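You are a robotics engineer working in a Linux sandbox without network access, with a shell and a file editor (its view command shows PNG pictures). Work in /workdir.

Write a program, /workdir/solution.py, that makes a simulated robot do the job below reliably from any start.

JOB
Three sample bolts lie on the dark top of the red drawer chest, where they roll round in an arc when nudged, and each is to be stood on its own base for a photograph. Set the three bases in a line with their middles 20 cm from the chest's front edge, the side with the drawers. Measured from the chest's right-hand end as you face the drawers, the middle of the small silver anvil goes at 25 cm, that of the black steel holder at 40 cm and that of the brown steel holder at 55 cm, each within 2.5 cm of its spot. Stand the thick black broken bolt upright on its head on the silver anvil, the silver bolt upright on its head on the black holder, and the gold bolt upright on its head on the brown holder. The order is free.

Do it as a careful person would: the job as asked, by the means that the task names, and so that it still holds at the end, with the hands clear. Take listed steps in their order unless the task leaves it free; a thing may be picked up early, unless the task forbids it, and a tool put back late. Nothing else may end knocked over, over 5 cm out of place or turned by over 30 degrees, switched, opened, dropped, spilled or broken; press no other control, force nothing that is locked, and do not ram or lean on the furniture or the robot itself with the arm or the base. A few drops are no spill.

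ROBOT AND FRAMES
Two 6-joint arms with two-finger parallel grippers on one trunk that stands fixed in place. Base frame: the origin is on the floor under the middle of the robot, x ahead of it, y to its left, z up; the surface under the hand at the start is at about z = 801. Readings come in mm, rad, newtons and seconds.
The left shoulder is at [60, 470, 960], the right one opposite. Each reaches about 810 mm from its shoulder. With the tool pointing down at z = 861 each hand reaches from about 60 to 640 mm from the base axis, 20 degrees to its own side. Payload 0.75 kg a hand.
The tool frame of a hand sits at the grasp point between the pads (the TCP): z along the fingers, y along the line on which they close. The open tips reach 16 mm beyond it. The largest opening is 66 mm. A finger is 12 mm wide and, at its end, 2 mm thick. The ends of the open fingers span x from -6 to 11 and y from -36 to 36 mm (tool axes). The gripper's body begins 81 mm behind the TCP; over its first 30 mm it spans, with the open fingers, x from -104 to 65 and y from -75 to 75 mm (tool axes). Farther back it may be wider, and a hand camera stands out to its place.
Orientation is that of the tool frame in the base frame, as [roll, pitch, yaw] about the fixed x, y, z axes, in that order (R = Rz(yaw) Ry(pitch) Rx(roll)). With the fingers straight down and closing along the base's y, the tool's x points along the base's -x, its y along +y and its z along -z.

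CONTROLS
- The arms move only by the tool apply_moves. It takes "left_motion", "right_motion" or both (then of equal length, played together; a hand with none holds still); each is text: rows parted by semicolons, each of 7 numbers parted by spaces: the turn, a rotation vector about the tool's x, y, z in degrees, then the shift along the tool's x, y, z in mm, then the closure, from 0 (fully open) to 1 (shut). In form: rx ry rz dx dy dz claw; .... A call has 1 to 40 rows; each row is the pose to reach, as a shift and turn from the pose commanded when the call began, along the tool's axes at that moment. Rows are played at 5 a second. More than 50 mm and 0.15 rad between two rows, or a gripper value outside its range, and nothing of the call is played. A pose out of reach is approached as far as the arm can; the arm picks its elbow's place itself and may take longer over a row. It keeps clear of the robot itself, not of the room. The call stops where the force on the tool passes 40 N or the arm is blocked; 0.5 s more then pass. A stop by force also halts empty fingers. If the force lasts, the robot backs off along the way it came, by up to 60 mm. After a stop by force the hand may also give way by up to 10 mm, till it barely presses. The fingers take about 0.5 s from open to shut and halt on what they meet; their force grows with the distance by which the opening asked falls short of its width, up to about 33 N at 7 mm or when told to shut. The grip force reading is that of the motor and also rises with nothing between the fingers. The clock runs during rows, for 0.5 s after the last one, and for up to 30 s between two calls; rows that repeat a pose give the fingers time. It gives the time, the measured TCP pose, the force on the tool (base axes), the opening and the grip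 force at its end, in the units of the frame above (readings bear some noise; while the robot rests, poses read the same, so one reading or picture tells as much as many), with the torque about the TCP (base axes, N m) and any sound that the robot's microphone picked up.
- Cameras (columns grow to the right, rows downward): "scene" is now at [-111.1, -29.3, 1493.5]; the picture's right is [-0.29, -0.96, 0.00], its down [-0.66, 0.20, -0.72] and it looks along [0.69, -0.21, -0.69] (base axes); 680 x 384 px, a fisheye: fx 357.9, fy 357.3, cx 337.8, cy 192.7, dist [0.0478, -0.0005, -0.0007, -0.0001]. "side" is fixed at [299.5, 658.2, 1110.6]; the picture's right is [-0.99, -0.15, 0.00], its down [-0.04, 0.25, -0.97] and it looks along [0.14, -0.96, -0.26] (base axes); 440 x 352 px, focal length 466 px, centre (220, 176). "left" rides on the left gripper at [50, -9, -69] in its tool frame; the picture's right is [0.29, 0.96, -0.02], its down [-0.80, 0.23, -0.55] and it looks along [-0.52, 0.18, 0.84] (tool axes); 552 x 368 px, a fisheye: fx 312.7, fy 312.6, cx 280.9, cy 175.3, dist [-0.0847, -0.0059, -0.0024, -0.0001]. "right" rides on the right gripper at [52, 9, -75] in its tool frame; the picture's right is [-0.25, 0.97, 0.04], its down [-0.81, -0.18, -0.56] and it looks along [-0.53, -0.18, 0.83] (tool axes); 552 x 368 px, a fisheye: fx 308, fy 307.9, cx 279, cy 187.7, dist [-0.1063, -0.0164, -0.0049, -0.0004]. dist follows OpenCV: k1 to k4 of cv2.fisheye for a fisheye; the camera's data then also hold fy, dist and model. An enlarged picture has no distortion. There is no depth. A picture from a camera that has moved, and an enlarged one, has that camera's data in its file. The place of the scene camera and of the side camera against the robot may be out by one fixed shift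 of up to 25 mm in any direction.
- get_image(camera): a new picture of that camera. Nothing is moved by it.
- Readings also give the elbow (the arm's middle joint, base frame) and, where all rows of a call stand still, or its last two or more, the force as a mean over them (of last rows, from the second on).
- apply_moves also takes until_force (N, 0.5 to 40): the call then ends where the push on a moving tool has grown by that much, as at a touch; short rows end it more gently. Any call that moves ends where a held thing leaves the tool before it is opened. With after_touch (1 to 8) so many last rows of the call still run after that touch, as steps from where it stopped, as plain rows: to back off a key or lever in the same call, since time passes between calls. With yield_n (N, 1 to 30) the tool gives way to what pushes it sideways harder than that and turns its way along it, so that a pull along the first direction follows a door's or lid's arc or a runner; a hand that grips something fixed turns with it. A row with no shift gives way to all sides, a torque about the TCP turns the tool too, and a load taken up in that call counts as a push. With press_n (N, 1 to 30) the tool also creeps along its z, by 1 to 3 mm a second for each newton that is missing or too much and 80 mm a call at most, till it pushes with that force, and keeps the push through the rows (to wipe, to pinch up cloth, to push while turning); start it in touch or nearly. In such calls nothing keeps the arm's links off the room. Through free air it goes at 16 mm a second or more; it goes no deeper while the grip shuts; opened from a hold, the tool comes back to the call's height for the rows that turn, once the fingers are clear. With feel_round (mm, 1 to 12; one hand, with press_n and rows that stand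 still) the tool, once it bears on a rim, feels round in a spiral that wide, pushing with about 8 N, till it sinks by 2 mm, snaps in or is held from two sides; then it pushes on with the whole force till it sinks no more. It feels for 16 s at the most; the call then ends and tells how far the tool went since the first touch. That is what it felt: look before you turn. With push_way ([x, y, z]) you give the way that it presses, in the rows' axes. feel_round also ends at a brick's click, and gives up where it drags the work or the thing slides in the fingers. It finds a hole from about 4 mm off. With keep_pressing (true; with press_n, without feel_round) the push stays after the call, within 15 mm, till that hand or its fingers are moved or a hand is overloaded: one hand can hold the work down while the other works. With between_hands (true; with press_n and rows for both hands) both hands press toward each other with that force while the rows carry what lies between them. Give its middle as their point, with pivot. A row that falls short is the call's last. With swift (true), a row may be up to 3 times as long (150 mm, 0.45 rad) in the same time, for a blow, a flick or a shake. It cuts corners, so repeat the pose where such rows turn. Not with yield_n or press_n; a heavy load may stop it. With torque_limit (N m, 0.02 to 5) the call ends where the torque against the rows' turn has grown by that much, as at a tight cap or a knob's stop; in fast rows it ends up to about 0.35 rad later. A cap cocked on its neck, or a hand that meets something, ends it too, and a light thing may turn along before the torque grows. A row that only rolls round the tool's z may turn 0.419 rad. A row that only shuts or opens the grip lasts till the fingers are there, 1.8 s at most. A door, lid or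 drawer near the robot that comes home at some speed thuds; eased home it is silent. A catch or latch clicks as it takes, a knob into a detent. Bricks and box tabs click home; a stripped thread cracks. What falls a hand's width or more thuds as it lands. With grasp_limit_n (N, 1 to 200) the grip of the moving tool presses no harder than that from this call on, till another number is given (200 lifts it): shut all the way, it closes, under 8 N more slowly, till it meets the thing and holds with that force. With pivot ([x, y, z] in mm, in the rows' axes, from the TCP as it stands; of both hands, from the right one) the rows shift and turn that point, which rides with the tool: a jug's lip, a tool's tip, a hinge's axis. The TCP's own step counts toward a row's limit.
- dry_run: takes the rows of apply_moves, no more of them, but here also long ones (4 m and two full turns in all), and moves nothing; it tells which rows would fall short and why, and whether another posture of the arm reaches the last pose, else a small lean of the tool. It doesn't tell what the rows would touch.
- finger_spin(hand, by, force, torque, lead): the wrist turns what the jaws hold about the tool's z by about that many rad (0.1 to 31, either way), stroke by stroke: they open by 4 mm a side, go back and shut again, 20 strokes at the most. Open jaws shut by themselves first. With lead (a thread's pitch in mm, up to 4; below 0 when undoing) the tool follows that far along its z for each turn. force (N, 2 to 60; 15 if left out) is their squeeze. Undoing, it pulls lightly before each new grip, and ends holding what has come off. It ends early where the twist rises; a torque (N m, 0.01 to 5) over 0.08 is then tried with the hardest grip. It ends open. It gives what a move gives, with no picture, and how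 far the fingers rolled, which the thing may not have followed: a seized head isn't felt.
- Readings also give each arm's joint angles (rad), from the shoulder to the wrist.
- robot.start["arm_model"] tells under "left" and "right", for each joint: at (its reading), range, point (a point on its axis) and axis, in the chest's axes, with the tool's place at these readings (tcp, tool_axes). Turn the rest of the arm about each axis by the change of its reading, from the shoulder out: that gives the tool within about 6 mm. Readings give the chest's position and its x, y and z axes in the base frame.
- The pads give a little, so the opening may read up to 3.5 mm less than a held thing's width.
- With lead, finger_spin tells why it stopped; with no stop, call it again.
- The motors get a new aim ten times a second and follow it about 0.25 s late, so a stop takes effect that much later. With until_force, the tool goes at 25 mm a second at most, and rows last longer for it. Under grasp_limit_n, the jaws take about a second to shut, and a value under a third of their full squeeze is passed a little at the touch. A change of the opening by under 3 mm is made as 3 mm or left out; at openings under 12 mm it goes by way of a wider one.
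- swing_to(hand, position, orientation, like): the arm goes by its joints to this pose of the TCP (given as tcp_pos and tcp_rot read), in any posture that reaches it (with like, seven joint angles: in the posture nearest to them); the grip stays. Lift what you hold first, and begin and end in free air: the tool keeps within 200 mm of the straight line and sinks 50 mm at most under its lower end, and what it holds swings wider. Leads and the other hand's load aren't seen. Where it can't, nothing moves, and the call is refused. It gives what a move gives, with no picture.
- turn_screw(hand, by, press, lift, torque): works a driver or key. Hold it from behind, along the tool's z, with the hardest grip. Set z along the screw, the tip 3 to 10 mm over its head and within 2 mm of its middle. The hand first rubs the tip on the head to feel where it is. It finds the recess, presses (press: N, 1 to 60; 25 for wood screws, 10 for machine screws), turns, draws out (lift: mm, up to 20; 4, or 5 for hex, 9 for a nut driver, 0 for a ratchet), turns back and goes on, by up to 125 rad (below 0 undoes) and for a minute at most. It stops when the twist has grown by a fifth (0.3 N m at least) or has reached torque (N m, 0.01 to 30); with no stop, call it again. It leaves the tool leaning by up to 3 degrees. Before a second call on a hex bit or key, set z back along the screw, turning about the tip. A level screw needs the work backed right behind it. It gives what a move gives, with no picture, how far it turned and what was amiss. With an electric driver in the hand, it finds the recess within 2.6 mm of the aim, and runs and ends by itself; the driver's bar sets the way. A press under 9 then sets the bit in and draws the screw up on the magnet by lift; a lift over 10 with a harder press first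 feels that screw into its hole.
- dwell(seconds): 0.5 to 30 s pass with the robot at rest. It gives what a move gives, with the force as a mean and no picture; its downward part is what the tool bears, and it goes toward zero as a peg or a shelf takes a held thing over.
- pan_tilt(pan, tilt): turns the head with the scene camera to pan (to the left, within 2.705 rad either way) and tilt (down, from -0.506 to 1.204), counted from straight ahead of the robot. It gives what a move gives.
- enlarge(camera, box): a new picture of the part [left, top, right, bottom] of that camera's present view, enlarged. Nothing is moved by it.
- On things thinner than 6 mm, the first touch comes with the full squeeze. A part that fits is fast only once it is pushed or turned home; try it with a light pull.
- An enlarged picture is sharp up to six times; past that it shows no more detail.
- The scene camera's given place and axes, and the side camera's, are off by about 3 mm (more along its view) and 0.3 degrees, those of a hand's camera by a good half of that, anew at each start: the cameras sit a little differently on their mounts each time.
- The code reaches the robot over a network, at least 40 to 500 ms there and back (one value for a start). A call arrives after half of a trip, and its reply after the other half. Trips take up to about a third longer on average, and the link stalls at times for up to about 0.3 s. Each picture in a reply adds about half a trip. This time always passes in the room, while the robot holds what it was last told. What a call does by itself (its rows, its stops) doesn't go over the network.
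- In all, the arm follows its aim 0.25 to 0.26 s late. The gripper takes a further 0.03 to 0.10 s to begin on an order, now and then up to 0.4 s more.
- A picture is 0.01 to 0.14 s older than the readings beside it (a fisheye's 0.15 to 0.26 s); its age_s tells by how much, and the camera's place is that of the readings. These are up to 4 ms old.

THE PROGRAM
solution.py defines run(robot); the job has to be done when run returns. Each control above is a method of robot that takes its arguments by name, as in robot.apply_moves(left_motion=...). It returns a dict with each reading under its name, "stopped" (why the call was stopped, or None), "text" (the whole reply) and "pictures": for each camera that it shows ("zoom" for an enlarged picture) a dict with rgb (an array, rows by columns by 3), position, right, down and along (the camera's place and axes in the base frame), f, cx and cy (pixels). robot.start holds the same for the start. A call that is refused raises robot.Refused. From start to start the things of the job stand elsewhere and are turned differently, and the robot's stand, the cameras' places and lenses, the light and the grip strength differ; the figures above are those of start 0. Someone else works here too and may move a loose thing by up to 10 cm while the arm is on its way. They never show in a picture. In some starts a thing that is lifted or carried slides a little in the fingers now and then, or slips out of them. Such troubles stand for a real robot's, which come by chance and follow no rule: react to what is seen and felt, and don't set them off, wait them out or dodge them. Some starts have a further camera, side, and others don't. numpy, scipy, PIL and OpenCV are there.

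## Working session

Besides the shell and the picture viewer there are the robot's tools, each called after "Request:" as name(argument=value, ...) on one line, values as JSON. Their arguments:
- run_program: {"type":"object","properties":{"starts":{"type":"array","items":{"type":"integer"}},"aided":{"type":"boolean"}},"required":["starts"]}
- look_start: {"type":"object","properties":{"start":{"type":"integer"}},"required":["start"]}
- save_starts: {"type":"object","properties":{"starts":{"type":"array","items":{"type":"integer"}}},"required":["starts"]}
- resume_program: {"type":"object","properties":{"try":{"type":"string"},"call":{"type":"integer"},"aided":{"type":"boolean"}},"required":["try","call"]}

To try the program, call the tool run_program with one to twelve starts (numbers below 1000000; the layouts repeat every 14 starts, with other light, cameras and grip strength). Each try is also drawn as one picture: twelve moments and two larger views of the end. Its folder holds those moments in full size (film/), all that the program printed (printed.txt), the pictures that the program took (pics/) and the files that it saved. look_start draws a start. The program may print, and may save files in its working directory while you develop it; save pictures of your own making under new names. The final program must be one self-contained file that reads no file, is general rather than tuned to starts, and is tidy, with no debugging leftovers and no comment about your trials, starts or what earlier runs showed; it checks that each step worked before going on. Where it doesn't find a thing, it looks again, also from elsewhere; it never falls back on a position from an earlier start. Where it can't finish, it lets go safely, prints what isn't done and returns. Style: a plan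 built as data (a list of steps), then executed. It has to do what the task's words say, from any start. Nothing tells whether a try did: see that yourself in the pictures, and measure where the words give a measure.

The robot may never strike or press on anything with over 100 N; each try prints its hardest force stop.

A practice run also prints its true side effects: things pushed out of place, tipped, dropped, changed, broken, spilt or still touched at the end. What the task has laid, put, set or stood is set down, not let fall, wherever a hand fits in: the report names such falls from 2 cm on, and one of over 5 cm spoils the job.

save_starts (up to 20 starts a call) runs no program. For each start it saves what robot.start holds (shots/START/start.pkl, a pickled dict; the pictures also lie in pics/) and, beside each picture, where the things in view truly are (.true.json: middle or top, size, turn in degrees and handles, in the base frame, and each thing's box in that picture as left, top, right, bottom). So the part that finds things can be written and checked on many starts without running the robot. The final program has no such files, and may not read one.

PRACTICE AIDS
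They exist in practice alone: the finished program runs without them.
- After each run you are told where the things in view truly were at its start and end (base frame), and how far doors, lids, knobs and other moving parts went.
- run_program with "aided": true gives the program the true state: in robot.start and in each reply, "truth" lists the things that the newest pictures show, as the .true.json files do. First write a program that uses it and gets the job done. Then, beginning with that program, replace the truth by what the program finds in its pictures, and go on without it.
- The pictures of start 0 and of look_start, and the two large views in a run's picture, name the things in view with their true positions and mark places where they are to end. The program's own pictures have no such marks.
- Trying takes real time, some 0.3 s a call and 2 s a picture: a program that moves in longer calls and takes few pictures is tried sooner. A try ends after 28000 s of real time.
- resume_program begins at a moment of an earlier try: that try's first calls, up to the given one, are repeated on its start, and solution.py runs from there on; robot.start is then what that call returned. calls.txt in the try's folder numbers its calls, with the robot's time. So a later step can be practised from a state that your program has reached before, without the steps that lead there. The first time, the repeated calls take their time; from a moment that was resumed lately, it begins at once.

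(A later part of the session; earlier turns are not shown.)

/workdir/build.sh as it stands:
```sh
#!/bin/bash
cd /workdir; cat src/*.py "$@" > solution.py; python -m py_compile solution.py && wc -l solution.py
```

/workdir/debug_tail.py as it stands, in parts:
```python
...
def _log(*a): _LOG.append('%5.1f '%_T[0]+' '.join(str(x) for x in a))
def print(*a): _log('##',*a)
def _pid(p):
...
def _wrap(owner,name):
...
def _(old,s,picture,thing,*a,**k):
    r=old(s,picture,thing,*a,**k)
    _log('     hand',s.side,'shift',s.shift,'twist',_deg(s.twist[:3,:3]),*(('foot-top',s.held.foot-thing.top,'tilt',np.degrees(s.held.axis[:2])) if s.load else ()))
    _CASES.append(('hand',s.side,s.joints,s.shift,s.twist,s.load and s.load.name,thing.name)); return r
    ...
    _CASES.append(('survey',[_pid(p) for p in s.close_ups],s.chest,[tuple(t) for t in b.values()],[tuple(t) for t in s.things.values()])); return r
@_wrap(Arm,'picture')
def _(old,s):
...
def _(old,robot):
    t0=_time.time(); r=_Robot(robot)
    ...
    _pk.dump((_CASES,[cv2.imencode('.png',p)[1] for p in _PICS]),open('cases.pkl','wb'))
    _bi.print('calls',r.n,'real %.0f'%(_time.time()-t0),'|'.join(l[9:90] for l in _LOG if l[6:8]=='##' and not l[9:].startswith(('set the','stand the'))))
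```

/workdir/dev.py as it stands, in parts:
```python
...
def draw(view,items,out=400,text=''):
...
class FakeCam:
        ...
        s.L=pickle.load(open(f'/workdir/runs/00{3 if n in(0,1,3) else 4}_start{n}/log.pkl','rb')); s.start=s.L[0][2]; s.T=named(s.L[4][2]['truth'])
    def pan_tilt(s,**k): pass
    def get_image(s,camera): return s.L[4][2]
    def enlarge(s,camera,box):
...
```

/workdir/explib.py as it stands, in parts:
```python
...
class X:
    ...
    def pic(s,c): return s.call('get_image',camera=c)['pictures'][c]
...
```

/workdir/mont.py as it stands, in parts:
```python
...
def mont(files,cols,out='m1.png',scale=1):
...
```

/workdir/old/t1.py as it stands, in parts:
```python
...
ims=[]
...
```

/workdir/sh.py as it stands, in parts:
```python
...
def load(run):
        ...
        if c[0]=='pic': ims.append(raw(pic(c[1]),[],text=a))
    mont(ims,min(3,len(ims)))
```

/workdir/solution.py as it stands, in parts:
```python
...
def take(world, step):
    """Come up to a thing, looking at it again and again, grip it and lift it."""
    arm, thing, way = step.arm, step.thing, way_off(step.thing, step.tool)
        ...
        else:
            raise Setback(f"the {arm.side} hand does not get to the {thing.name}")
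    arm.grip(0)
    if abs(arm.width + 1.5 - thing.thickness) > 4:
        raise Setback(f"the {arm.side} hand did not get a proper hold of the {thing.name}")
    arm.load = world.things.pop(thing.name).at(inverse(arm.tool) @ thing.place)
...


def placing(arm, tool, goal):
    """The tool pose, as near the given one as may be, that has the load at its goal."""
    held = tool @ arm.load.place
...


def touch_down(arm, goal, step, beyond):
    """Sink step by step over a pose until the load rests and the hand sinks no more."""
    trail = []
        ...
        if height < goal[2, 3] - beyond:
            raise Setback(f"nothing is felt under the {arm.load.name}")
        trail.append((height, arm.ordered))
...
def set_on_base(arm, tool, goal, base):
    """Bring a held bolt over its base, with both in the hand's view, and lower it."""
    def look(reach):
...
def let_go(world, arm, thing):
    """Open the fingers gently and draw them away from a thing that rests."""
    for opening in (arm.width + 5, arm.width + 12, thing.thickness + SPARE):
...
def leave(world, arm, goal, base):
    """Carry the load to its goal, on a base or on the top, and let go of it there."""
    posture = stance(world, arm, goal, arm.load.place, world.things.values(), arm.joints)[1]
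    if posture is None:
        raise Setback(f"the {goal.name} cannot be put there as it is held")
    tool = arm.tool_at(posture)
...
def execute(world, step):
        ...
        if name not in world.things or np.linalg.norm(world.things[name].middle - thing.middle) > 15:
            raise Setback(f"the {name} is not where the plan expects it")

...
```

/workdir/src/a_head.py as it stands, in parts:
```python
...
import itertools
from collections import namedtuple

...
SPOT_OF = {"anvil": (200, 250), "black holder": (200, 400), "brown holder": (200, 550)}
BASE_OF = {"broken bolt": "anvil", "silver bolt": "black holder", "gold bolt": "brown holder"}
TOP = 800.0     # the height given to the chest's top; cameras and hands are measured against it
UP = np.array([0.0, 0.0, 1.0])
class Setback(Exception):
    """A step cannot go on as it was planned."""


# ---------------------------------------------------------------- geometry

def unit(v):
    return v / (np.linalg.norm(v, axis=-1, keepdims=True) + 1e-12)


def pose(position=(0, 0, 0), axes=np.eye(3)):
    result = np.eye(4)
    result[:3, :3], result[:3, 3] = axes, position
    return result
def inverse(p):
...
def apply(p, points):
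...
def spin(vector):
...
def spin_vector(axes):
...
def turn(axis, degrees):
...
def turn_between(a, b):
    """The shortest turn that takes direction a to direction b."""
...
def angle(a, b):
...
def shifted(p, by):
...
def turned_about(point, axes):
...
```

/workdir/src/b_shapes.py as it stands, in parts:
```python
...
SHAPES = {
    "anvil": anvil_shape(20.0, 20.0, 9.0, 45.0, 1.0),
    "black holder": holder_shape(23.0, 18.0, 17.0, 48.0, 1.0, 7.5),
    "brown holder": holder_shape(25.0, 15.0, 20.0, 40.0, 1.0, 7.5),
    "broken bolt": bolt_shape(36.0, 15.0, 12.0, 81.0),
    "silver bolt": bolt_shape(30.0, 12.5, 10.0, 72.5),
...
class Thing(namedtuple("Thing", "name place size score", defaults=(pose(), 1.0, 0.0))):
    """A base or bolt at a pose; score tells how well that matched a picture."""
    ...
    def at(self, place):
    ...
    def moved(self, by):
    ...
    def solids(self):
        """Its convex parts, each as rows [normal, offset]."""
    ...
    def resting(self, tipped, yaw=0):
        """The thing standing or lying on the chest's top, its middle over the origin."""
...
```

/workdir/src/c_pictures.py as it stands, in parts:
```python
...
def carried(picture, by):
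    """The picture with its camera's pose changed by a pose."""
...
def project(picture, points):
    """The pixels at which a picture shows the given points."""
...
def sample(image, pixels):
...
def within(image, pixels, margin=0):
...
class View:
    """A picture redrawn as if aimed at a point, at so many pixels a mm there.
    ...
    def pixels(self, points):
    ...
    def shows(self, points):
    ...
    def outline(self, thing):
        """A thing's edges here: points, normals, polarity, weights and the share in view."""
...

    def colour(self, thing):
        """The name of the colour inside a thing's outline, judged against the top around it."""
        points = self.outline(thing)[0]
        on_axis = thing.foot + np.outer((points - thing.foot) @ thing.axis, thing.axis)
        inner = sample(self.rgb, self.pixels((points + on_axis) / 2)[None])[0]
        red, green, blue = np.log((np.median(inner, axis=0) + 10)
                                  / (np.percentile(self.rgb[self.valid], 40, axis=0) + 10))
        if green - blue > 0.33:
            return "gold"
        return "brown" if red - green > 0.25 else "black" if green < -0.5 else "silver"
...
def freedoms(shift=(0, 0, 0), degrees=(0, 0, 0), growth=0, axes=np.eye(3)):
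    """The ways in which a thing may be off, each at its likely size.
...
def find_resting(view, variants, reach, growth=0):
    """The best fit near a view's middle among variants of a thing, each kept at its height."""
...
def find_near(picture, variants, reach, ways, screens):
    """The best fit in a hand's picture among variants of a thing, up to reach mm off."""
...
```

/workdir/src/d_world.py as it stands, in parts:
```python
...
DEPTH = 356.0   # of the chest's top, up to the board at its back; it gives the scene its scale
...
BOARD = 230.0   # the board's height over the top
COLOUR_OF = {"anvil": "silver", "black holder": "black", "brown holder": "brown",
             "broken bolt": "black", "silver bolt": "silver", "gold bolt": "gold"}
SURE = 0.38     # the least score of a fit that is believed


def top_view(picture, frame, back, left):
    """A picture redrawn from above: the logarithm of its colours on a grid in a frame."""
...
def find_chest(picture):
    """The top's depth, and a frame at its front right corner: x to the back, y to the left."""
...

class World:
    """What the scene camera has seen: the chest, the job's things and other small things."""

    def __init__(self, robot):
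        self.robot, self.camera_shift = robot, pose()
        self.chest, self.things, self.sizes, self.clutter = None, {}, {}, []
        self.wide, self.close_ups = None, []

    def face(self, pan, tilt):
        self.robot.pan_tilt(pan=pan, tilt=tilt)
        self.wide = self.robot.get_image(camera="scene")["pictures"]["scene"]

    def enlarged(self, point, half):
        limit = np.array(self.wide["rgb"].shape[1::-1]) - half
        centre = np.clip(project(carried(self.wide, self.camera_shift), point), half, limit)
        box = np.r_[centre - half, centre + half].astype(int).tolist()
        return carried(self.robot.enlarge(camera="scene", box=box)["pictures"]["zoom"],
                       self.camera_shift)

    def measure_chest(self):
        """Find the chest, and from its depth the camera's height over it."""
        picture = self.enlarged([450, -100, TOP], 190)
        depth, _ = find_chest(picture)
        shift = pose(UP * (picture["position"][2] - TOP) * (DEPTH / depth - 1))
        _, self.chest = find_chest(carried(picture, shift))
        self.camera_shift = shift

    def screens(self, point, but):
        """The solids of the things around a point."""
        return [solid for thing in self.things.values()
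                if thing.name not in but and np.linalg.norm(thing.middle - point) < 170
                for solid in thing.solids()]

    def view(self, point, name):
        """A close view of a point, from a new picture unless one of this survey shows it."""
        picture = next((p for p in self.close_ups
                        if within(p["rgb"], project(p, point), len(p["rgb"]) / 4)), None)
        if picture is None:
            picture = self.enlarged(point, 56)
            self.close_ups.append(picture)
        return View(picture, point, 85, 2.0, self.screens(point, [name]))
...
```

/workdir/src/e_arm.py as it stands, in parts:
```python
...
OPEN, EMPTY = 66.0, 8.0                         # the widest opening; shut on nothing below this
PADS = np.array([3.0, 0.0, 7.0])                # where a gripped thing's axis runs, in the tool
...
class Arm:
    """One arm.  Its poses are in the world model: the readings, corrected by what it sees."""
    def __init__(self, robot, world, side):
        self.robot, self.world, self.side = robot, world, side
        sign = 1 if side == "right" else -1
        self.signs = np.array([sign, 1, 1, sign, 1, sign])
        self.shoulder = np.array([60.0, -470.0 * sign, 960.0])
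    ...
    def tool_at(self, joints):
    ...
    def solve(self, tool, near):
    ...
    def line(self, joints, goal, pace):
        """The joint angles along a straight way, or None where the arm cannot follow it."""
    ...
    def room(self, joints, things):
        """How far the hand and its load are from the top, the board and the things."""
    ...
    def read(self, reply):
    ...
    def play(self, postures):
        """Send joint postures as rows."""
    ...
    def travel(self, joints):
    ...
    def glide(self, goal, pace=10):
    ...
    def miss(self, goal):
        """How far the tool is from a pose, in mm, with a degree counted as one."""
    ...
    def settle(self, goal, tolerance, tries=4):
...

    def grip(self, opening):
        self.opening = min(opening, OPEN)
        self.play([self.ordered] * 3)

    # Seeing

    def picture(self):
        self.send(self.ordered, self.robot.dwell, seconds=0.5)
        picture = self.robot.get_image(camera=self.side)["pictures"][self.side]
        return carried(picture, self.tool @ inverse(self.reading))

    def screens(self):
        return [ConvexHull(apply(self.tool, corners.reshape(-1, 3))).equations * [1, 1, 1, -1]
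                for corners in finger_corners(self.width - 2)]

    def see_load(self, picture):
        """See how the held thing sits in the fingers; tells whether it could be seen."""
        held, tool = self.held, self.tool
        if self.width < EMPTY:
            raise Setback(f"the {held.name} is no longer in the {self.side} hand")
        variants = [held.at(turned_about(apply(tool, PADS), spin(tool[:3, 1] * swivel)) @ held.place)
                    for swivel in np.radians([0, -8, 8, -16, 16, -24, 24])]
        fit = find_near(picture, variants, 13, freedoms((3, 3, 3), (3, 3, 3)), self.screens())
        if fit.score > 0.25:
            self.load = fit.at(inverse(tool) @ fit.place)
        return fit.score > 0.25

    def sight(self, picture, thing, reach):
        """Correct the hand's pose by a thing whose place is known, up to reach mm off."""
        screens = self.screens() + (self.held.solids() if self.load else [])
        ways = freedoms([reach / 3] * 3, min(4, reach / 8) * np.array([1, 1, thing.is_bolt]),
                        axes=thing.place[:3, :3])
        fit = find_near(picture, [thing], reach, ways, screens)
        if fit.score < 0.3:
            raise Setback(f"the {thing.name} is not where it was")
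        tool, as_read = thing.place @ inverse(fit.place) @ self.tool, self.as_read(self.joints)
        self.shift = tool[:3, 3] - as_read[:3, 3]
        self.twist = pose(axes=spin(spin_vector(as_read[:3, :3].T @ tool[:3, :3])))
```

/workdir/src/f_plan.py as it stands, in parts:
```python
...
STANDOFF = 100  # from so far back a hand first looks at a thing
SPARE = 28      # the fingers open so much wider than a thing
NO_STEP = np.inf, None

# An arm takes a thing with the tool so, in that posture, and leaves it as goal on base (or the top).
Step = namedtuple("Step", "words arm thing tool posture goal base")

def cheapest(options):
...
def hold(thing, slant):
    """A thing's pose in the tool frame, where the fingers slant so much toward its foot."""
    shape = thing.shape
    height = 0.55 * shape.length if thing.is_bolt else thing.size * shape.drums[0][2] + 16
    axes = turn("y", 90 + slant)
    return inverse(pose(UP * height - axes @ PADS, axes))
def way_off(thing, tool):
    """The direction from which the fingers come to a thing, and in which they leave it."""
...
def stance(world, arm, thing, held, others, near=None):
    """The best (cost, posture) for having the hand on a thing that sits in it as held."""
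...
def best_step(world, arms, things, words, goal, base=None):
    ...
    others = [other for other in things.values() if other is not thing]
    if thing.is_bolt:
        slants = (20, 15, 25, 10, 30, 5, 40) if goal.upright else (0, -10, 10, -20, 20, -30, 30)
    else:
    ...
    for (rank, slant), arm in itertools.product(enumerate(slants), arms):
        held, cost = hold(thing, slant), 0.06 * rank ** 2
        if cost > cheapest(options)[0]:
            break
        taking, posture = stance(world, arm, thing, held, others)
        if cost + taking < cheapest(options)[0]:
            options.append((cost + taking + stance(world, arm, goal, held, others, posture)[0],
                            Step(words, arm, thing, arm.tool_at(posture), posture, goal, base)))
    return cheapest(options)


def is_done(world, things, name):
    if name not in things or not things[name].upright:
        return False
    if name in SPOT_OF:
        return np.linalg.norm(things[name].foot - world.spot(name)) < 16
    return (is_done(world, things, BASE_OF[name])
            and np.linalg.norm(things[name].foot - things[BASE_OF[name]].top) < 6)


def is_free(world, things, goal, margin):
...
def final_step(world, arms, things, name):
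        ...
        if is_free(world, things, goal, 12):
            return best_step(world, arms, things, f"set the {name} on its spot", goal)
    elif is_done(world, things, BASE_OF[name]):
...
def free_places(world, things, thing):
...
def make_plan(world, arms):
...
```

```bash
cd /workdir && python sh.py 007_start0 160 329 342 348 365 478 && cat mont.py && cat sim.py && cat t2.py
```

```text
import sys
from PIL import Image
def mont(files,cols,out='m1.png',scale=1):
    ims=[Image.open(f).convert('RGB') if isinstance(f,str) else Image.fromarray(f) for f in files]
    W=max(i.size[0] for i in ims);H=max(i.size[1] for i in ims)
    o=Image.new('RGB',(W*cols,H*((len(ims)+cols-1)//cols)))
    for i,m in enumerate(ims): o.paste(m,((i%cols)*W,(i//cols)*H))
    if scale!=1: o=o.resize((int(o.size[0]*scale),int(o.size[1]*scale)),Image.LANCZOS)
    o.save(out); return [i.size for i in ims]
if __name__=='__main__':
    print(mont(sys.argv[3:],int(sys.argv[1]),scale=float(sys.argv[2])))
# kinematic stand-in for the robot: checks planning and routes offline
from dev import *
import dev
class Kin:
    class Refused(Exception): pass
    def __init__(s): s.start=pickle.load(open('/workdir/shots/0/start.pkl','rb'))
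def fake(arm,stats):
    def send(ordered,control,**k):
        if 'like' in k:
            P=np.array([arm.as_read(q)[:3,3] for q in np.linspace(arm.joints,ordered,12)])
            stats['sink']=max(stats['sink'],min(P[0,2],P[-1,2])-P[:,2].min()); stats['swings']+=1
        if arm.load:
            h=arm.load.at(arm.tool_at(ordered)@arm.load.place); low=h.skin()[:,2].min()
            floor=max([TOP]+[t.top[2] for t in arm.world.things.values() if np.linalg.norm((t.top-h.foot)[:2])<10])
            stats['high'][h.name[:5]]=max(stats['high'].get(h.name[:5],0),int(low-TOP))
            if low<floor-3: return
        arm.joints=arm.ordered=ordered
        near=[t for t in arm.world.things.values() if t.distance([apply(arm.tool,PADS)])[0]==0]+([arm.load] if arm.load else [])
        arm.width=max([arm.opening]+[t.thickness-1 for t in near])
    arm.send=send; arm.picture=lambda:None; arm.sight=lambda *a,**k:None; arm.see_load=lambda *a:True
Kin.apply_moves=Kin.swing_to=Kin.dwell=None
def setup(c,t,cl):
    r=Kin(); w=World(r); w.chest=c; w.clutter=cl; w.things={a[0]:Thing(*a) for a in t}; w.survey=lambda *a:None
    arms=[Arm(r,w,h) for h in('left','right')]; stats=dict(sink=0,swings=0,high={})
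    for a in arms: fake(a,stats); a.joints=a.ordered=a.rest
    return w,arms,stats
dev.print=lambda *a:None
if __name__=='__main__':
  W=pickle.load(open('worlds.pkl','rb'))
  for s in W:
    w,arms,stats=setup(*W[s]); t0=time.time()
    try:
        for st in make_plan(w,arms): execute(w,st)
    except Setback as e: print('SETBACK',st.words,e)
    print(s,'%.1f'%(time.time()-t0),'sink %.0f'%stats['sink'],stats['swings'],stats['high'])
from dev import *
W=pickle.load(open('worlds.pkl','rb')); r=FakeCam(0)
for s,(c,t,cl) in W.items():
    w=World(r); w.chest=c; w.clutter=cl; w.things={a[0]:Thing(*a) for a in t}; arms=[Arm(r,w,h) for h in('left','right')]
    t0=time.time(); plan=make_plan(w,arms); print(s,'%.1f'%(time.time()-t0),end=': ')
    things=dict(w.things)
    for st in plan:
        held=inverse(st.tool)@st.thing.place; o=[x for x in things.values() if x.name!=st.thing.name]
        c1,q1=stance(w,st.arm,st.thing,held,o); c2,q2=stance(w,st.arm,st.goal,held,o); things[st.goal.name]=st.goal
        print('%s%s %s%.0f %.1f %.1f'%('*'*(st.words[0]=='m'),st.thing.name[:5],st.arm.side[0],angle(held[:3,2],UP)-90,c1,c2),end=' | ')
    print()
```

View /workdir/m1.png

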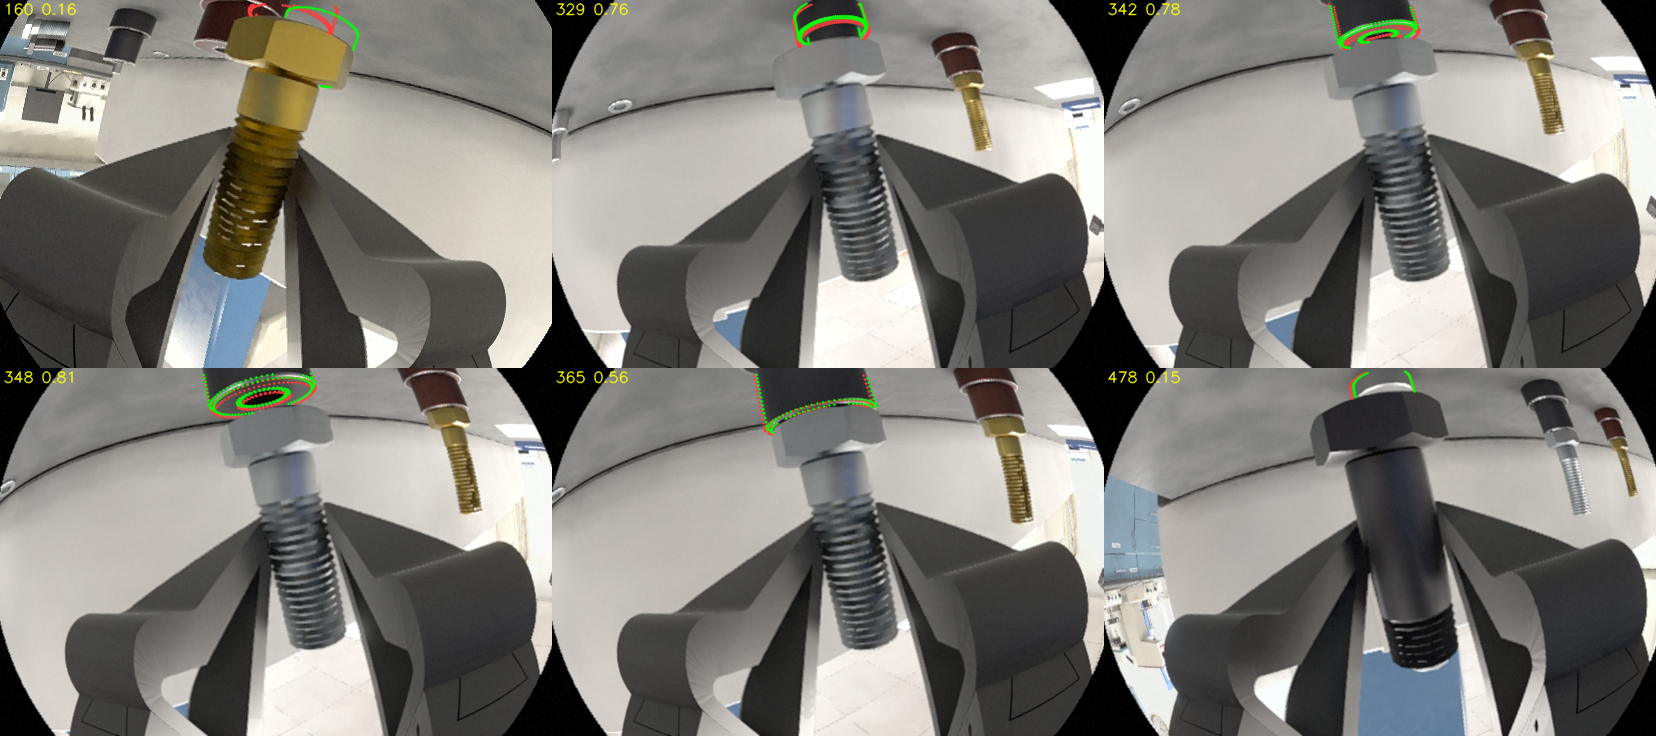

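```bash
cd /workdir && cp -r src old/src_007 && python - <<'EOF'
import re
def sub(f,a,b):
    s=open('src/'+f).read(); assert s.count(a)==1,(f,a,s.count(a)); open('src/'+f,'w').write(s.replace(a,b))
sub('a_head.py','from collections import namedtuple','from collections import Counter, namedtuple')
sub('c_pictures.py','''    def colour(self, thing):
        """The name of the colour inside a thing's outline, judged against the top around it."""
        points = self.outline(thing)[0]
        on_axis = thing.foot + np.outer((points - thing.foot) @ thing.axis, thing.axis)
        inner = sample(self.rgb, self.pixels((points + on_axis) / 2)[None])[0]
        red, green, blue = np.log((np.median(inner, axis=0) + 10)
                                  / (np.percentile(self.rgb[self.valid], 40, axis=0) + 10))
        if green - blue > 0.33:
''','''    def tint(self, thing):
        """The logarithm of the colour inside a thing's outline, against the top around it."""
        points = self.outline(thing)[0]
        inner = (points + thing.foot + np.outer((points - thing.foot) @ thing.axis, thing.axis)) / 2
        inner = np.vstack([inner[self.shows(inner)], thing.middle])
        return np.log((np.median(sample(self.rgb, self.pixels(inner)[None])[0], axis=0) + 10)
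                      / (np.percentile(self.rgb[self.valid], 40, axis=0) + 10))

    def colour(self, thing):
        red, green, blue = self.tint(thing)
        if green - blue > 0.33:
''')
s=open('src/d_world.py').read()
s=s[:s.index('class World:')]+'''class World:
    """What the cameras have seen: the chest, the job's things and other small things."""

    def __init__(self, robot):
        self.robot, self.camera_shift = robot, pose()
        self.outlook, self.wide, self.close_ups = None, None, []
        self.chest, self.things, self.clutter = None, {}, []
        self.first_seen = {}        # each thing as it was first found, for its size and score
        self.fallen = set()         # the things that slipped out and were not set down since
        self.failures = Counter()   # how often each way of holding a thing came to nothing

    def face(self, outlook):
        if outlook != self.outlook:
            self.robot.pan_tilt(pan=outlook[0], tilt=outlook[1])
            self.robot.dwell(seconds=0.5)
            self.wide = self.robot.get_image(camera="scene")["pictures"]["scene"]
        self.outlook, self.close_ups = outlook, []

    def enlarged(self, pixel, half):
        centre = np.clip(pixel, half, np.array(self.wide["rgb"].shape[1::-1]) - half)
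        box = np.r_[centre - half, centre + half].astype(int).tolist()
        return carried(self.robot.enlarge(camera="scene", box=box)["pictures"]["zoom"],
                       self.camera_shift)

    def overview(self):
        return self.enlarged([self.wide["cx"], self.wide["cy"]], 190)

    def close_up(self, point):
        """An enlarged picture of a point: a new one, unless one of this survey shows it."""
        for picture in self.close_ups:
            if within(picture["rgb"], project(picture, point), len(picture["rgb"]) / 4):
                return picture
        pixel = project(carried(self.wide, self.camera_shift), point)
        self.close_ups.append(self.enlarged(pixel, 56))
        return self.close_ups[-1]

    def measure_chest(self, outlook):
        """Find the chest, and from its depth the camera's height over it."""
        self.face(outlook)
        picture = self.overview()
        depth, _ = find_chest(picture)
        shift = pose(UP * (picture["position"][2] - TOP) * (DEPTH / depth - 1))
        _, self.chest = find_chest(carried(picture, shift))
        self.camera_shift = shift

    def missing(self):
        return [name for name in SHAPES if name not in self.things]

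    def others(self, name):
        return [thing for thing in self.things.values() if thing.name != name]

    def fit(self, picture, point, variants, reach, growth=0):
        """The best fit of a thing near a point, and whether it has the thing's colour."""
        screens = [solid for other in self.others(variants[0].name)
                   if np.linalg.norm(other.middle - point) < 170 for solid in other.solids()]
        view = View(picture, point, 85, 2.0, screens)
        thing = find_resting(view, variants, reach, growth)
        return thing, thing.score > SURE and view.colour(thing) == COLOUR_OF[thing.name]

    def fits(self, name, tipped, spots, close_up):
        """The fits of a standing or tipped thing at the spots, and of a bolt on the bases."""
        thing = self.first_seen.get(name, Thing(name))
        yaws = range(0, 360, 8) if tipped else range(0, 60 if thing.is_bolt else 1, 15)
        variants = [thing.resting(tipped, yaw) for yaw in yaws]
        growth = 0 if thing.is_bolt or name in self.first_seen else 0.05
        places = [(spot, variants) for spot in spots]
        if thing.is_bolt and not tipped:
            places += [(base.top + UP * thing.shape.length / 2,
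                        [variant.moved(base.top - base.foot) for variant in variants])
                       for base in self.things.values() if base.upright and not base.is_bolt]
        return [self.fit(close_up(spot), spot, variants, 40, growth) for spot, variants in places]

    def accept(self, things):
        """Take in the best fits of missing things that do not run into known ones."""
        for thing in sorted(things, key=lambda fit: -fit.score):
            if thing.name not in self.things and all(
                    other.distance([thing.middle])[0] > 3 for other in self.things.values()):
                self.things[thing.name] = thing
                self.first_seen.setdefault(thing.name, thing)

    def busy_spots(self, picture):
        """The places on the top where something with sharp edges lies."""
        back, left = np.arange(9, DEPTH - 6, 2), np.arange(9, 950, 2)
        image = top_view(picture, self.chest, back, left)
        slope = np.hypot(*[ndimage.gaussian_filter(image, (0.8, 0.8, 0), order)
                           for order in ((1, 0, 0), (0, 1, 0))]).max(axis=2)
        busy = ndimage.gaussian_filter(np.minimum(slope / 0.08, 1) ** 2, 6)
        peaks = np.argwhere((busy == ndimage.maximum_filter(busy, 21)) & (busy > 0.4))
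        spots = [apply(self.chest, [back[row], left[column], 0]) for row, column in peaks]
        return [spot for spot in spots if within(picture["rgb"], project(picture, spot))]

    def search(self, overview, close_up):
        """Look for the missing things wherever an overview shows something."""
        spots = self.busy_spots(overview)
        for kind, attitudes in ((SPOT_OF, [False]), (BASE_OF, [True, False]), (SPOT_OF, [True])):
            fits = [fit for name in self.missing() if name in kind for tipped in attitudes
                    for fit in self.fits(name, tipped, spots, close_up)]
            self.accept(thing for thing, has_its_colour in fits if has_its_colour)
            if sum(name in kind for name in self.missing()) == 1:
                self.accept(thing for thing, _ in fits if thing.score > PLAIN)
        self.clutter = [spot for spot in spots if all(
            thing.distance([spot])[0] > 25 for thing in self.things.values())]

    def survey(self, outlook=OUTLOOKS[0]):
        """Find each thing where it was last, or else anywhere on the top."""
        self.face(outlook)
        for known in sorted(self.things.values(), key=lambda thing: not thing.is_bolt):
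            del self.things[known.name]
            thing, has_its_colour = self.fit(self.close_up(known.middle), known.middle, [known], 30)
            if has_its_colour and thing.score > 0.75 * self.first_seen[thing.name].score:
                self.accept([thing])
        if self.missing():
            self.search(self.overview(), self.close_up)

    def spot(self, name):
        return apply(self.chest, [*SPOT_OF[name], 0])

    def distance(self, points, things):
        """How far each point is from the board and from the given things."""
        back, left, up = apply(inverse(self.chest), points).T
        board = np.linalg.norm(np.maximum([DEPTH - back, -30 - left, up - BOARD], 0), axis=0)
        return np.min([board] + [thing.distance(points) for thing in things], axis=0)
'''
s=s.replace('''SURE = 0.38     # the least score of a fit that is believed
''','''SURE = 0.38     # the least score of a fit that is believed
PLAIN = 0.53    # the same for the last thing of its kind, whatever colour it seems to have
OUTLOOKS = ((-0.17, 0.87), (-0.4, 0.8), (0.1, 0.87), (-0.25, 0.95))     # the head's pan and tilt
''')
open('src/d_world.py','w').write(s)

# arm
sub('e_arm.py','''        sign = 1 if side == "right" else -1
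''','''        self.sign = sign = 1 if side == "right" else -1
''')
s=open('src/e_arm.py').read()
s=s[:s.index('    def see_load')]+'''    def see_load(self, picture):
        """See how the held thing sits in the fingers."""
        held, tool = self.held, self.tool
        if self.width < EMPTY:
            raise Setback(f"the {held.name} is no longer in the {self.side} hand")
        for reach, most in ((13, 16), (30, 48)):
            variants = [held.at(turned_about(apply(tool, PADS), spin(tool[:3, 1] * swivel)) @ held.place)
                        for swivel in np.radians(sorted(range(-most, most + 1, 8), key=abs))]
            fit = find_near(picture, variants, reach, freedoms((3, 3, 3), (3, 3, 3)), self.screens())
            if fit.score > SURE:
                self.load = fit.at(inverse(tool) @ fit.place)
                return
        raise Setback(f"the {held.name} is not seen in the {self.side} hand")

    def sight(self, picture, thing, reach, least=SURE):
        """Correct the hand's pose by a known thing, if that is seen up to reach mm off."""
        screens = self.screens() + (self.held.solids() if self.load else [])
        degrees = min(4, reach / 8) * np.array([1, 1, thing.is_bolt])
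        fit = find_near(picture, [thing], reach,
                        freedoms([reach / 3] * 3, degrees, axes=thing.place[:3, :3]), screens)
        if fit.score < least or np.linalg.norm(fit.middle - thing.middle) > 1.2 * reach:
            return False
        tool, as_read = thing.place @ inverse(fit.place) @ self.tool, self.as_read(self.joints)
        self.shift = tool[:3, 3] - as_read[:3, 3]
        self.twist = pose(axes=spin(spin_vector(as_read[:3, :3].T @ tool[:3, :3])))
        return True
'''
open('src/e_arm.py','w').write(s)
sub('e_arm.py','''    def grip(self, opening):
        self.opening = min(opening, OPEN)
        self.play([self.ordered] * 3)
''','''    def grip(self, opening):
        self.opening = min(opening, OPEN)
        self.play([self.ordered] * 3)

    def still_holds(self):
        """Feel whether there is a load; one that has gone is noted as fallen."""
        if self.load:
            attempt(self.grip, 0)
            if self.width < EMPTY:
                self.world.fallen.add(self.load.name)
                self.load = None
        return self.load is not None
''')
sub('a_head.py','''    """A step cannot go on as it was planned."""
''','''    """A step cannot go on as it was planned."""


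def attempt(action, *arguments):
    """Do something, and tell whether it went through."""
    try:
        action(*arguments)
    except Setback as setback:
        print(setback)
        return False
    return True
''')
# plan
sub('f_plan.py','''# An arm takes a thing with the tool so, in that posture, and leaves it as goal on base (or the top).
Step = namedtuple("Step", "words arm thing tool posture goal base")''','''# An arm takes a thing at a slant, with the tool and joints so, and leaves it as goal,
# on the base of that name or else on the top.
Step = namedtuple("Step", "words arm thing slant tool posture goal base")''')
sub('f_plan.py','''    shape = thing.shape
    height = 0.55 * shape.length if thing.is_bolt else thing.size * shape.drums[0][2] + 16
''','''    height = thing.size * thing.shape.drums[0][2] + (18 if thing.is_bolt else 16)
''')
sub('f_plan.py','''    if thing.is_bolt:
        slants = (20, 15, 25, 10, 30, 5, 40) if goal.upright else''','''    if is_laden(things, thing):
        return NO_STEP
    if thing.is_bolt:
        slants = (20, 15, 25, 10, 30, 5, 40, 50) if goal.upright else''')
sub('f_plan.py','''        held, cost = hold(thing, slant), 0.06 * rank ** 2
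        if cost > cheapest(options)[0]:
            break
''','''        held = hold(thing, slant)
        cost = 0.06 * rank ** 2 + world.failures[arm, thing.name, slant] ** 2
        if cost > cheapest(options)[0]:
            continue
''')
sub('f_plan.py','''            options.append((cost + taking + stance(world, arm, goal, held, others, posture)[0],
                            Step(words, arm, thing, arm.tool_at(posture), posture, goal, base)))
''','''            step = Step(words, arm, thing, slant, arm.tool_at(posture), posture, goal, base)
            leaving, _ = stance(world, arm, goal, held, others, posture)
            options.append((cost + taking + leaving, step))
''')
sub('f_plan.py','''def is_done(world, things, name):
    if name not in things or not things[name].upright:
        return False
    if name in SPOT_OF:
        return np.linalg.norm(things[name].foot - world.spot(name)) < 16
    return (is_done(world, things, BASE_OF[name])
            and np.linalg.norm(things[name].foot - things[BASE_OF[name]].top) < 6)
''','''def is_laden(things, thing):
    return thing.upright and any(other.upright and np.linalg.norm(other.foot - thing.top) < 22
                                 for other in things.values())


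def is_done(world, things, name):
    thing = things.get(name)
    if not thing or not thing.upright or (name in world.fallen and thing is world.things[name]):
        return False
    if name in SPOT_OF:
        return np.linalg.norm(thing.foot - world.spot(name)) < (19 if is_laden(things, thing) else 13)
    return (is_done(world, things, BASE_OF[name])
            and np.linalg.norm(thing.foot - things[BASE_OF[name]].top) < 6)
''')
EOF
cat > src/g_steps.py <<'EOF'


# ---------------------------------------------------------------- doing a step

# Where a hand looks at a base past the bolt that it holds: so far back, aside and up.
LOOKOUTS = ((75, 55, 8), (75, -55, 8), (100, 60, 25), (100, -60, 25), (60, 40, 8), (60, -40, 8))


def take(world, step):
    """Come up to a thing, looking at it again and again, grip it and lift it."""
    arm, thing, way = step.arm, step.thing, way_off(step.thing, step.tool)
    arm.grip(thing.thickness + SPARE)
    arm.travel(arm.solve(shifted(step.tool, STANDOFF * way), step.posture))
    for distance, reach, tolerance in ((STANDOFF, 48, 12), (50, 20, 6), (22, 12, 4), (0, 10, 3)):
        goal = shifted(step.tool, distance * way)
        for _ in range(3):
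            arm.settle(goal, 0.7 * tolerance)
            if not arm.sight(arm.picture(), thing, reach):
                raise Setback(f"the {thing.name} is not where it was")
            if arm.miss(goal) < tolerance:
                break
        else:
            raise Setback(f"the {arm.side} hand does not get to the {thing.name}")
    arm.grip(0)
    if abs(arm.width + 1.5 - thing.thickness) > 4:
        arm.grip(thing.thickness + SPARE)
        raise Setback(f"the {arm.side} hand did not get a proper hold of the {thing.name}")
    arm.load = world.things.pop(thing.name).at(inverse(arm.tool) @ thing.place)
    arm.settle(shifted(arm.tool, 30 * UP), 6)
    arm.see_load(arm.picture())


def placing(arm, tool, goal):
    """The tool pose, as near the given one as may be, that has the load at its goal."""
    held = tool @ arm.load.place
    axes = turn_between(held[:3, 2], goal.axis) @ held[:3, :3]
    return pose(goal.foot, axes) @ inverse(arm.load.place)


def touch_down(arm, goal, step, beyond):
    """Sink step by step over a pose until the load rests and the hand sinks no more."""
    trail = []
    while len(trail) < 3 or trail[-3][0] - arm.tool[2, 3] > 0.6 * step:
        height = arm.tool[2, 3]
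        if height < goal[2, 3] - beyond:
            raise Setback(f"nothing is felt under the {arm.load.name}")
        trail.append((height, arm.ordered))
        arm.glide(shifted(goal, UP * (height - step - goal[2, 3])))
    arm.play([trail[-3][1]])


def set_on_top(arm, posture, goal):
    tool = arm.tool_at(posture)
    arm.travel(arm.solve(shifted(tool, 30 * UP), posture))
    arm.see_load(arm.picture())
    tool = placing(arm, tool, goal)
    arm.settle(shifted(tool, 30 * UP), 8)
    arm.glide(shifted(tool, 15 * UP), pace=5)
    touch_down(arm, tool, 3.5, 25)


def beside(arm, tool, back, aside, up):
    """A pose off the given one, nodding toward it."""
    way = unit(tool[:3, 2] * [-1, -1, 0])
    return shifted(tool @ pose(axes=turn("y", (back + up - 30) / 7)),
                   back * way + aside * arm.sign * np.cross(UP, way) + up * UP)


def find_base(world, arm, posture, base):
    """Carry a bolt to where the hand sees its base; tells to which side that was."""
    tool = arm.tool_at(posture)
    for back, aside, up in LOOKOUTS:
        path = arm.line(posture, beside(arm, tool, back, aside, up), 20)
        if path and min(arm.room(q, world.others(base.name)) for q in path[1:]) > 20:
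            arm.travel(path[-1])
            picture = arm.picture()
            arm.see_load(picture)
            if arm.sight(picture, base, 36):
                return np.sign(aside)
    raise Setback(f"the {base.name} is not where it was")


def set_on_base(world, arm, posture, goal, base):
    """Bring a held bolt over its base, with both in the hand's view, and lower it."""
    def look(reach, least=SURE):
        picture = arm.picture()
        arm.see_load(picture)
        return arm.sight(picture, base, reach, least), placing(arm, tool, goal)

    tool = arm.tool_at(posture)
    side = find_base(world, arm, posture, base)
    arm.settle(beside(arm, placing(arm, tool, goal), 30, 40 * side, 12), 4)
    seen, aim = look(14)
    if not seen:
        raise Setback(f"the {base.name} is not where it was")
    for height, tolerance in ((10, 3), (4, 1.5)):
        for _ in range(3):
            arm.settle(shifted(aim, height * UP), 0.8 * tolerance)
            _, aim = look(5, 0.3)
            if arm.miss(shifted(aim, height * UP)) < tolerance:
                break
    touch_down(arm, aim, 2, 10)
    look(5, 0.3)
    if np.linalg.norm((arm.held.foot - base.top)[:2]) > 4.5 or angle(arm.held.axis, UP) > 5:
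        raise Setback(f"the {goal.name} does not stand squarely on the {base.name}")


def let_go(world, arm, thing, opening):
    """Open the fingers gently and draw them away from a thing that rests."""
    arm.load, world.things[thing.name] = None, thing
    world.fallen.discard(thing.name)
    for width in (arm.width + 5, arm.width + 12, opening):
        arm.grip(width)
    arm.glide(shifted(arm.tool, 70 * way_off(thing, arm.tool)), pace=7)


def leave(world, arm, goal, base=None):
    """Carry the load to its goal, on a base or on the top, and let go of it there."""
    _, posture = stance(world, arm, goal, arm.load.place, world.things.values(), arm.joints)
    if posture is None:
        raise Setback(f"the {goal.name} cannot be put there as it is held")
    if base:
        set_on_base(world, arm, posture, goal, base)
    else:
        set_on_top(arm, posture, goal)
    rested = placing(arm, arm.tool, goal) @ arm.load.place
    let_go(world, arm, goal.at(rested), OPEN if base else goal.thickness + SPARE)


def execute(world, step):
    print(step.words)
    base = world.things.get(step.base)
    take(world, step)
    leave(world, step.arm, step.goal.at(pose(base.top)) if base else step.goal, base)
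    step.arm.travel(step.arm.rest)


def check(world):
    """See that everything is where the plan expects it."""
    expected = dict(world.things)
    world.survey()
    for name, thing in expected.items():
        seen = world.things.get(name)
        if (not seen or np.linalg.norm([seen.foot - thing.foot, seen.top - thing.top]) > 20
                or is_done(world, expected, name) > is_done(world, world.things, name)):
            raise Setback(f"the {name} is not where the plan expects it")


# ---------------------------------------------------------------- after a setback

def rise(arm, height):
    """Lift the hand: straight up, or else along its fingers or toward its shoulder."""
    tool = arm.tool
    for way in (UP, -tool[:3, 2], unit(UP + unit(arm.shoulder - tool[:3, 3]))):
        if arm.line(arm.joints, shifted(tool, height * way), 10):
            return arm.settle(shifted(tool, height * way), 10, tries=2)
    arm.travel(arm.solve(shifted(tool, height * UP), arm.joints))


def put_down_here(world, arm):
    attempt(touch_down, arm, arm.tool, 4, arm.held.middle[2] - TOP)
    if arm.still_holds():
        let_go(world, arm, arm.held, OPEN)


def recover(world, step):
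    """Put back what is still held, and bring the hand clear."""
    arm, thing = step.arm, step.thing
    places = [thing] * int(thing.foot[2] < TOP + 30) + free_places(world, world.things, thing)
    for place in places[:8]:
        if arm.still_holds() and is_free(world, world.things, place, 5):
            if arm.room(arm.joints, world.things.values()) < 15:
                attempt(rise, arm, 25)
            attempt(leave, world, arm, place)
    if arm.still_holds():
        attempt(put_down_here, world, arm)
    for _ in range(3):
        if arm.tool[2, 3] < TOP + 180:
            attempt(rise, arm, 60)
        if attempt(arm.travel, arm.rest):
            break


# ---------------------------------------------------------------- the job

def search_by_hand(world, arm, across):
    """Look for the missing things with a hand's camera from over the top's front."""
    front = apply(world.chest, [40, across, 220])
    arm.grip(OPEN)
    arm.travel(arm.solve(pose(front, turn("y", 180)), arm.rest))
    picture = arm.picture()
    nearest = sorted(world.things.values(), key=lambda thing: thing.distance([front])[0])
    if any(arm.sight(picture, thing, 48) for thing in nearest[:2]):
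        picture = arm.picture()
    world.search(picture, lambda point: picture)


def look_around(world, arms):
    """Find all things; for one that is missing, look again from elsewhere."""
    world.survey()
    for outlook in OUTLOOKS[1:]:
        if world.missing():
            world.face(outlook)
            world.search(world.overview(), world.close_up)
    for arm, places in zip(arms, ((560, 760), (350, 150))):
        for across in places:
            if world.missing():
                attempt(search_by_hand, world, arm, across)
        attempt(arm.travel, arm.rest)


def work(world, arms):
    """Plan and execute; after a setback look and plan anew, until nothing is left to do."""
    for _ in range(14):
        look_around(world, arms)
        plan = make_plan(world, arms)
        if not plan:
            return
        for step in plan:
            if not attempt(execute, world, step):
                world.failures[step.arm, step.thing.name, step.slant] += 1
                recover(world, step)
                break
            if not attempt(check, world):
                break
    look_around(world, arms)


def run(robot):
    world = World(robot)
    arms = [Arm(robot, world, side) for side in ("left", "right")]
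    for arm in arms:
        attempt(arm.swing, arm.rest)
    if any(attempt(world.measure_chest, outlook) for outlook in OUTLOOKS):
        work(world, arms)
    undone = [f"the {name} does not stand on " + (f"the {BASE_OF[name]}" if name in BASE_OF else "its spot")
              for name in SHAPES if not is_done(world, world.things, name)]
    print("Not done: " + "; ".join(undone) if undone else "Done: each bolt stands on its base.")
EOF
python - <<'EOF'
s=open('/workdir/debug_tail.py').read()
s=s.replace('''@_wrap(Arm,'picture')''','''@_wrap(World,'fit')
def _(old,s,picture,point,variants,reach,growth=0):
    _TINT[0]=None; r=old(s,picture,point,variants,reach,growth); t=r[0]
    if t.score>0.33 or len(variants)==1:
        if len(variants)>1 or not r[1]: _log('  scene#%d'%len(_CASES),t.name,'quick' if len(variants)==1 else 'up' if t.upright else 'lying','%.2f'%t.score,r[1],apply(inverse(s.chest),t.foot).round().astype(int))
        _CASES.append(('scene',_pid(picture),tuple(t),r[1],_TINT[0],len(variants)))
    return r
_TINT=[None]
@_wrap(View,'tint')
def _(old,s,t): _TINT[0]=old(s,t); return _TINT[0]
@_wrap(Arm,'picture')''')
s=s.replace("_log('     hand',s.side,","_log('     hand',r,s.side,")
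s=s.replace("""_bi.print('calls',r.n,""","""_bi.print('calls',r.n,'t %.0f'%_T[0],""")
open('/workdir/debug_tail.py','w').write(s)
s=open('/workdir/sim.py').read()
s=s.replace("arm.sight=lambda *a,**k:None","arm.sight=lambda *a,**k:True")
open('/workdir/sim.py','w').write(s)
s=open('/workdir/dev.py').read()
s=s.replace("    def pan_tilt(s,**k): pass","    def pan_tilt(s,**k): pass\n    def dwell(s,**k): pass")
open('/workdir/dev.py','w').write(s)
s=open('/workdir/sh.py').read()
s=s.replace("    mont(ims","        if c[0]=='scene': t=Thing(*c[2]); ims.append(draw(View(pic(c[1]),t.middle,85,2.0),[(t,(0,255,0))],368,'%s %s %.2f'%(a,t.name,t.score)))\n    mont(ims")
open('/workdir/sh.py','w').write(s)
EOF
cat t1.py; nproc; python sim.py
```

```text
from dev import *
W={}
for s in (0,1,2,3,4,5,6,7,8,9,10,11,12,13,17):
    r=FakeCam(s); w=World(r); t0=time.time(); w.face(0,0); w.measure_chest(); w.survey(); t1=time.time(); w.survey()
    print(s,'%.1f %.1f'%(t1-t0,time.time()-t1),w.camera_shift[2,3].round(),[(k,round(float(w.things[n].score),2),(w.things[n].middle-r.T[k]['centre'])[:2].round().tolist()) if n in w.things else None for k,n in NM.items()],len(w.clutter))
    W[s]=(w.chest,[tuple(t) for t in w.things.values()],w.clutter)
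pickle.dump(W,open('worlds.pkl','wb'))
2
0 2.3 sink 5 45 {'black': 30, 'brown': 30, 'gold ': 51, 'silve': 59, 'anvil': 30, 'broke': 56}
1 1.3 sink 1 43 {'black': 30, 'brown': 30, 'gold ': 52, 'silve': 60, 'anvil': 30, 'broke': 57}
2 1.7 sink 2 42 {'black': 30, 'brown': 30, 'gold ': 51, 'silve': 59, 'anvil': 30, 'broke': 60}
3 4.2 sink 1 40 {'black': 30, 'brown': 30, 'gold ': 53, 'silve': 61, 'anvil': 30, 'broke': 54}
4 7.5 sink 6 48 {'black': 30, 'brown': 30, 'gold ': 51, 'silve': 59, 'anvil': 30, 'broke': 58}
5 7.3 sink 2 45 {'black': 30, 'brown': 30, 'gold ': 50, 'silve': 58, 'anvil': 30, 'broke': 59}
6 1.5 sink 2 41 {'black': 30, 'brown': 30, 'gold ': 51, 'silve': 59, 'anvil': 30, 'broke': 56}
7 5.1 sink 2 47 {'black': 30, 'brown': 30, 'gold ': 50, 'silve': 58, 'anvil': 30, 'broke': 57}
8 2.2 sink 5 45 {'black': 30, 'brown': 30, 'gold ': 50, 'silve': 57, 'anvil': 30, 'broke': 59}
9 1.5 sink 2 44 {'black': 30, 'brown': 30, 'gold ': 52, 'silve': 60, 'anvil': 30, 'broke': 53}
10 5.3 sink 6 44 {'black': 30, 'brown': 30, 'gold ': 52, 'silve': 60, 'anvil': 30, 'broke': 56}
11 5.5 sink 2 45 {'black': 30, 'brown': 30, 'gold ': 51, 'silve': 59, 'anvil': 30, 'broke': 53}
12 2.3 sink 2 45 {'black': 30, 'brown': 30, 'gold ': 50, 'silve': 57, 'anvil': 30, 'broke': 54}
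13 5.2 sink 2 43 {'black': 30, 'brown': 30, 'gold ': 51, 'silve': 60, 'anvil': 30, 'broke': 54}
17 3.7 sink 5 44 {'black': 30, 'brown': 30, 'gold ': 52, 'silve': 61, 'anvil': 30, 'broke': 54}
```

```bash
cd /workdir && sed -i 's/w.face(0,0); w.measure_chest()/w.measure_chest(OUTLOOKS[0])/' t1.py && python t1.py | tr -d "'(),[]" | sed 's/\.0//g' && ./build.sh debug_tail.py
```

```text
0 13.7 0.7 18 anvil 0.55 7 11 black 0.72 7 13 brown 0.71 6 14 broken 0.6 5 10 silver 0.61 6 11 gold 0.61 5 14 1
1 15.1 0.8 -2 anvil 0.55 2 -20 black 0.74 1 -21 brown 0.74 1 -22 broken 0.6 -0 -19 silver 0.65 1 -21 gold 0.62 -0 -23 2
2 14.1 0.7 14 anvil 0.59 -5 11 black 0.73 -5 10 brown 0.77 -5 10 broken 0.63 -7 11 silver 0.66 -6 11 gold 0.65 -7 9 2
3 12.2 0.7 10 anvil 0.56 -16 -2 black 0.7 -16 -2 brown 0.71 -16 -2 broken 0.51 -18 -3 silver 0.58 -16 -2 gold 0.54 -17 -1 2
4 15 0.8 6 anvil 0.57 8 -14 black 0.74 10 -15 brown 0.72 12 -16 broken 0.55 6 -12 silver 0.6 8 -14 gold 0.52 11 -15 3
5 15.1 0.7 -2 anvil 0.58 -15 10 black 0.74 -10 8 brown 0.76 -7 7 broken 0.6 -17 11 silver 0.63 -13 10 gold 0.65 -9 8 2
6 14.8 0.8 16 anvil 0.59 -1 22 black 0.74 -4 22 brown 0.75 -4 22 broken 0.62 -4 22 silver 0.68 -2 21 gold 0.66 -5 21 1
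7 14.3 0.7 6 anvil 0.58 13 -7 black 0.73 14 -7 brown 0.74 15 -6 broken 0.63 10 -7 silver 0.66 13 -7 gold 0.61 13 -6 2
8 12.5 0.8 14 anvil 0.56 -2 14 black 0.72 -0 15 brown 0.72 0 15 broken 0.56 -3 14 silver 0.64 -1 15 gold 0.58 -0 15 3
9 15.4 0.8 10 anvil 0.56 9 -6 black 0.72 9 -7 brown 0.73 9 -9 broken 0.59 7 -6 silver 0.58 9 -7 gold 0.59 9 -8 2
10 15 0.8 10 anvil 0.57 -4 -12 black 0.73 -4 -12 brown 0.76 -4 -12 broken 0.6 -5 -12 silver 0.59 -4 -12 gold 0.61 -5 -13 1
11 14.5 0.8 14 anvil 0.52 16 0 black 0.7 17 -1 brown 0.71 17 -1 broken 0.6 14 0 silver 0.59 16 -1 gold 0.57 16 -1 3
12 14.4 0.8 16 anvil 0.57 1 -7 black 0.73 1 -7 brown 0.74 1 -7 broken 0.62 -1 -7 silver 0.61 2 -8 gold 0.57 1 -7 1
13 15.8 0.8 12 anvil 0.53 6 -6 black 0.73 7 -8 brown 0.72 9 -9 broken 0.58 3 -5 silver 0.63 6 -7 gold 0.64 8 -9 2
17 13.4 0.9 -9 anvil 0.57 6 -10 black 0.74 3 -12 brown 0.74 2 -13 broken 0.58 3 -11 silver 0.54 4 -11 gold 0.56 1 -13 2
1411 solution.py
```

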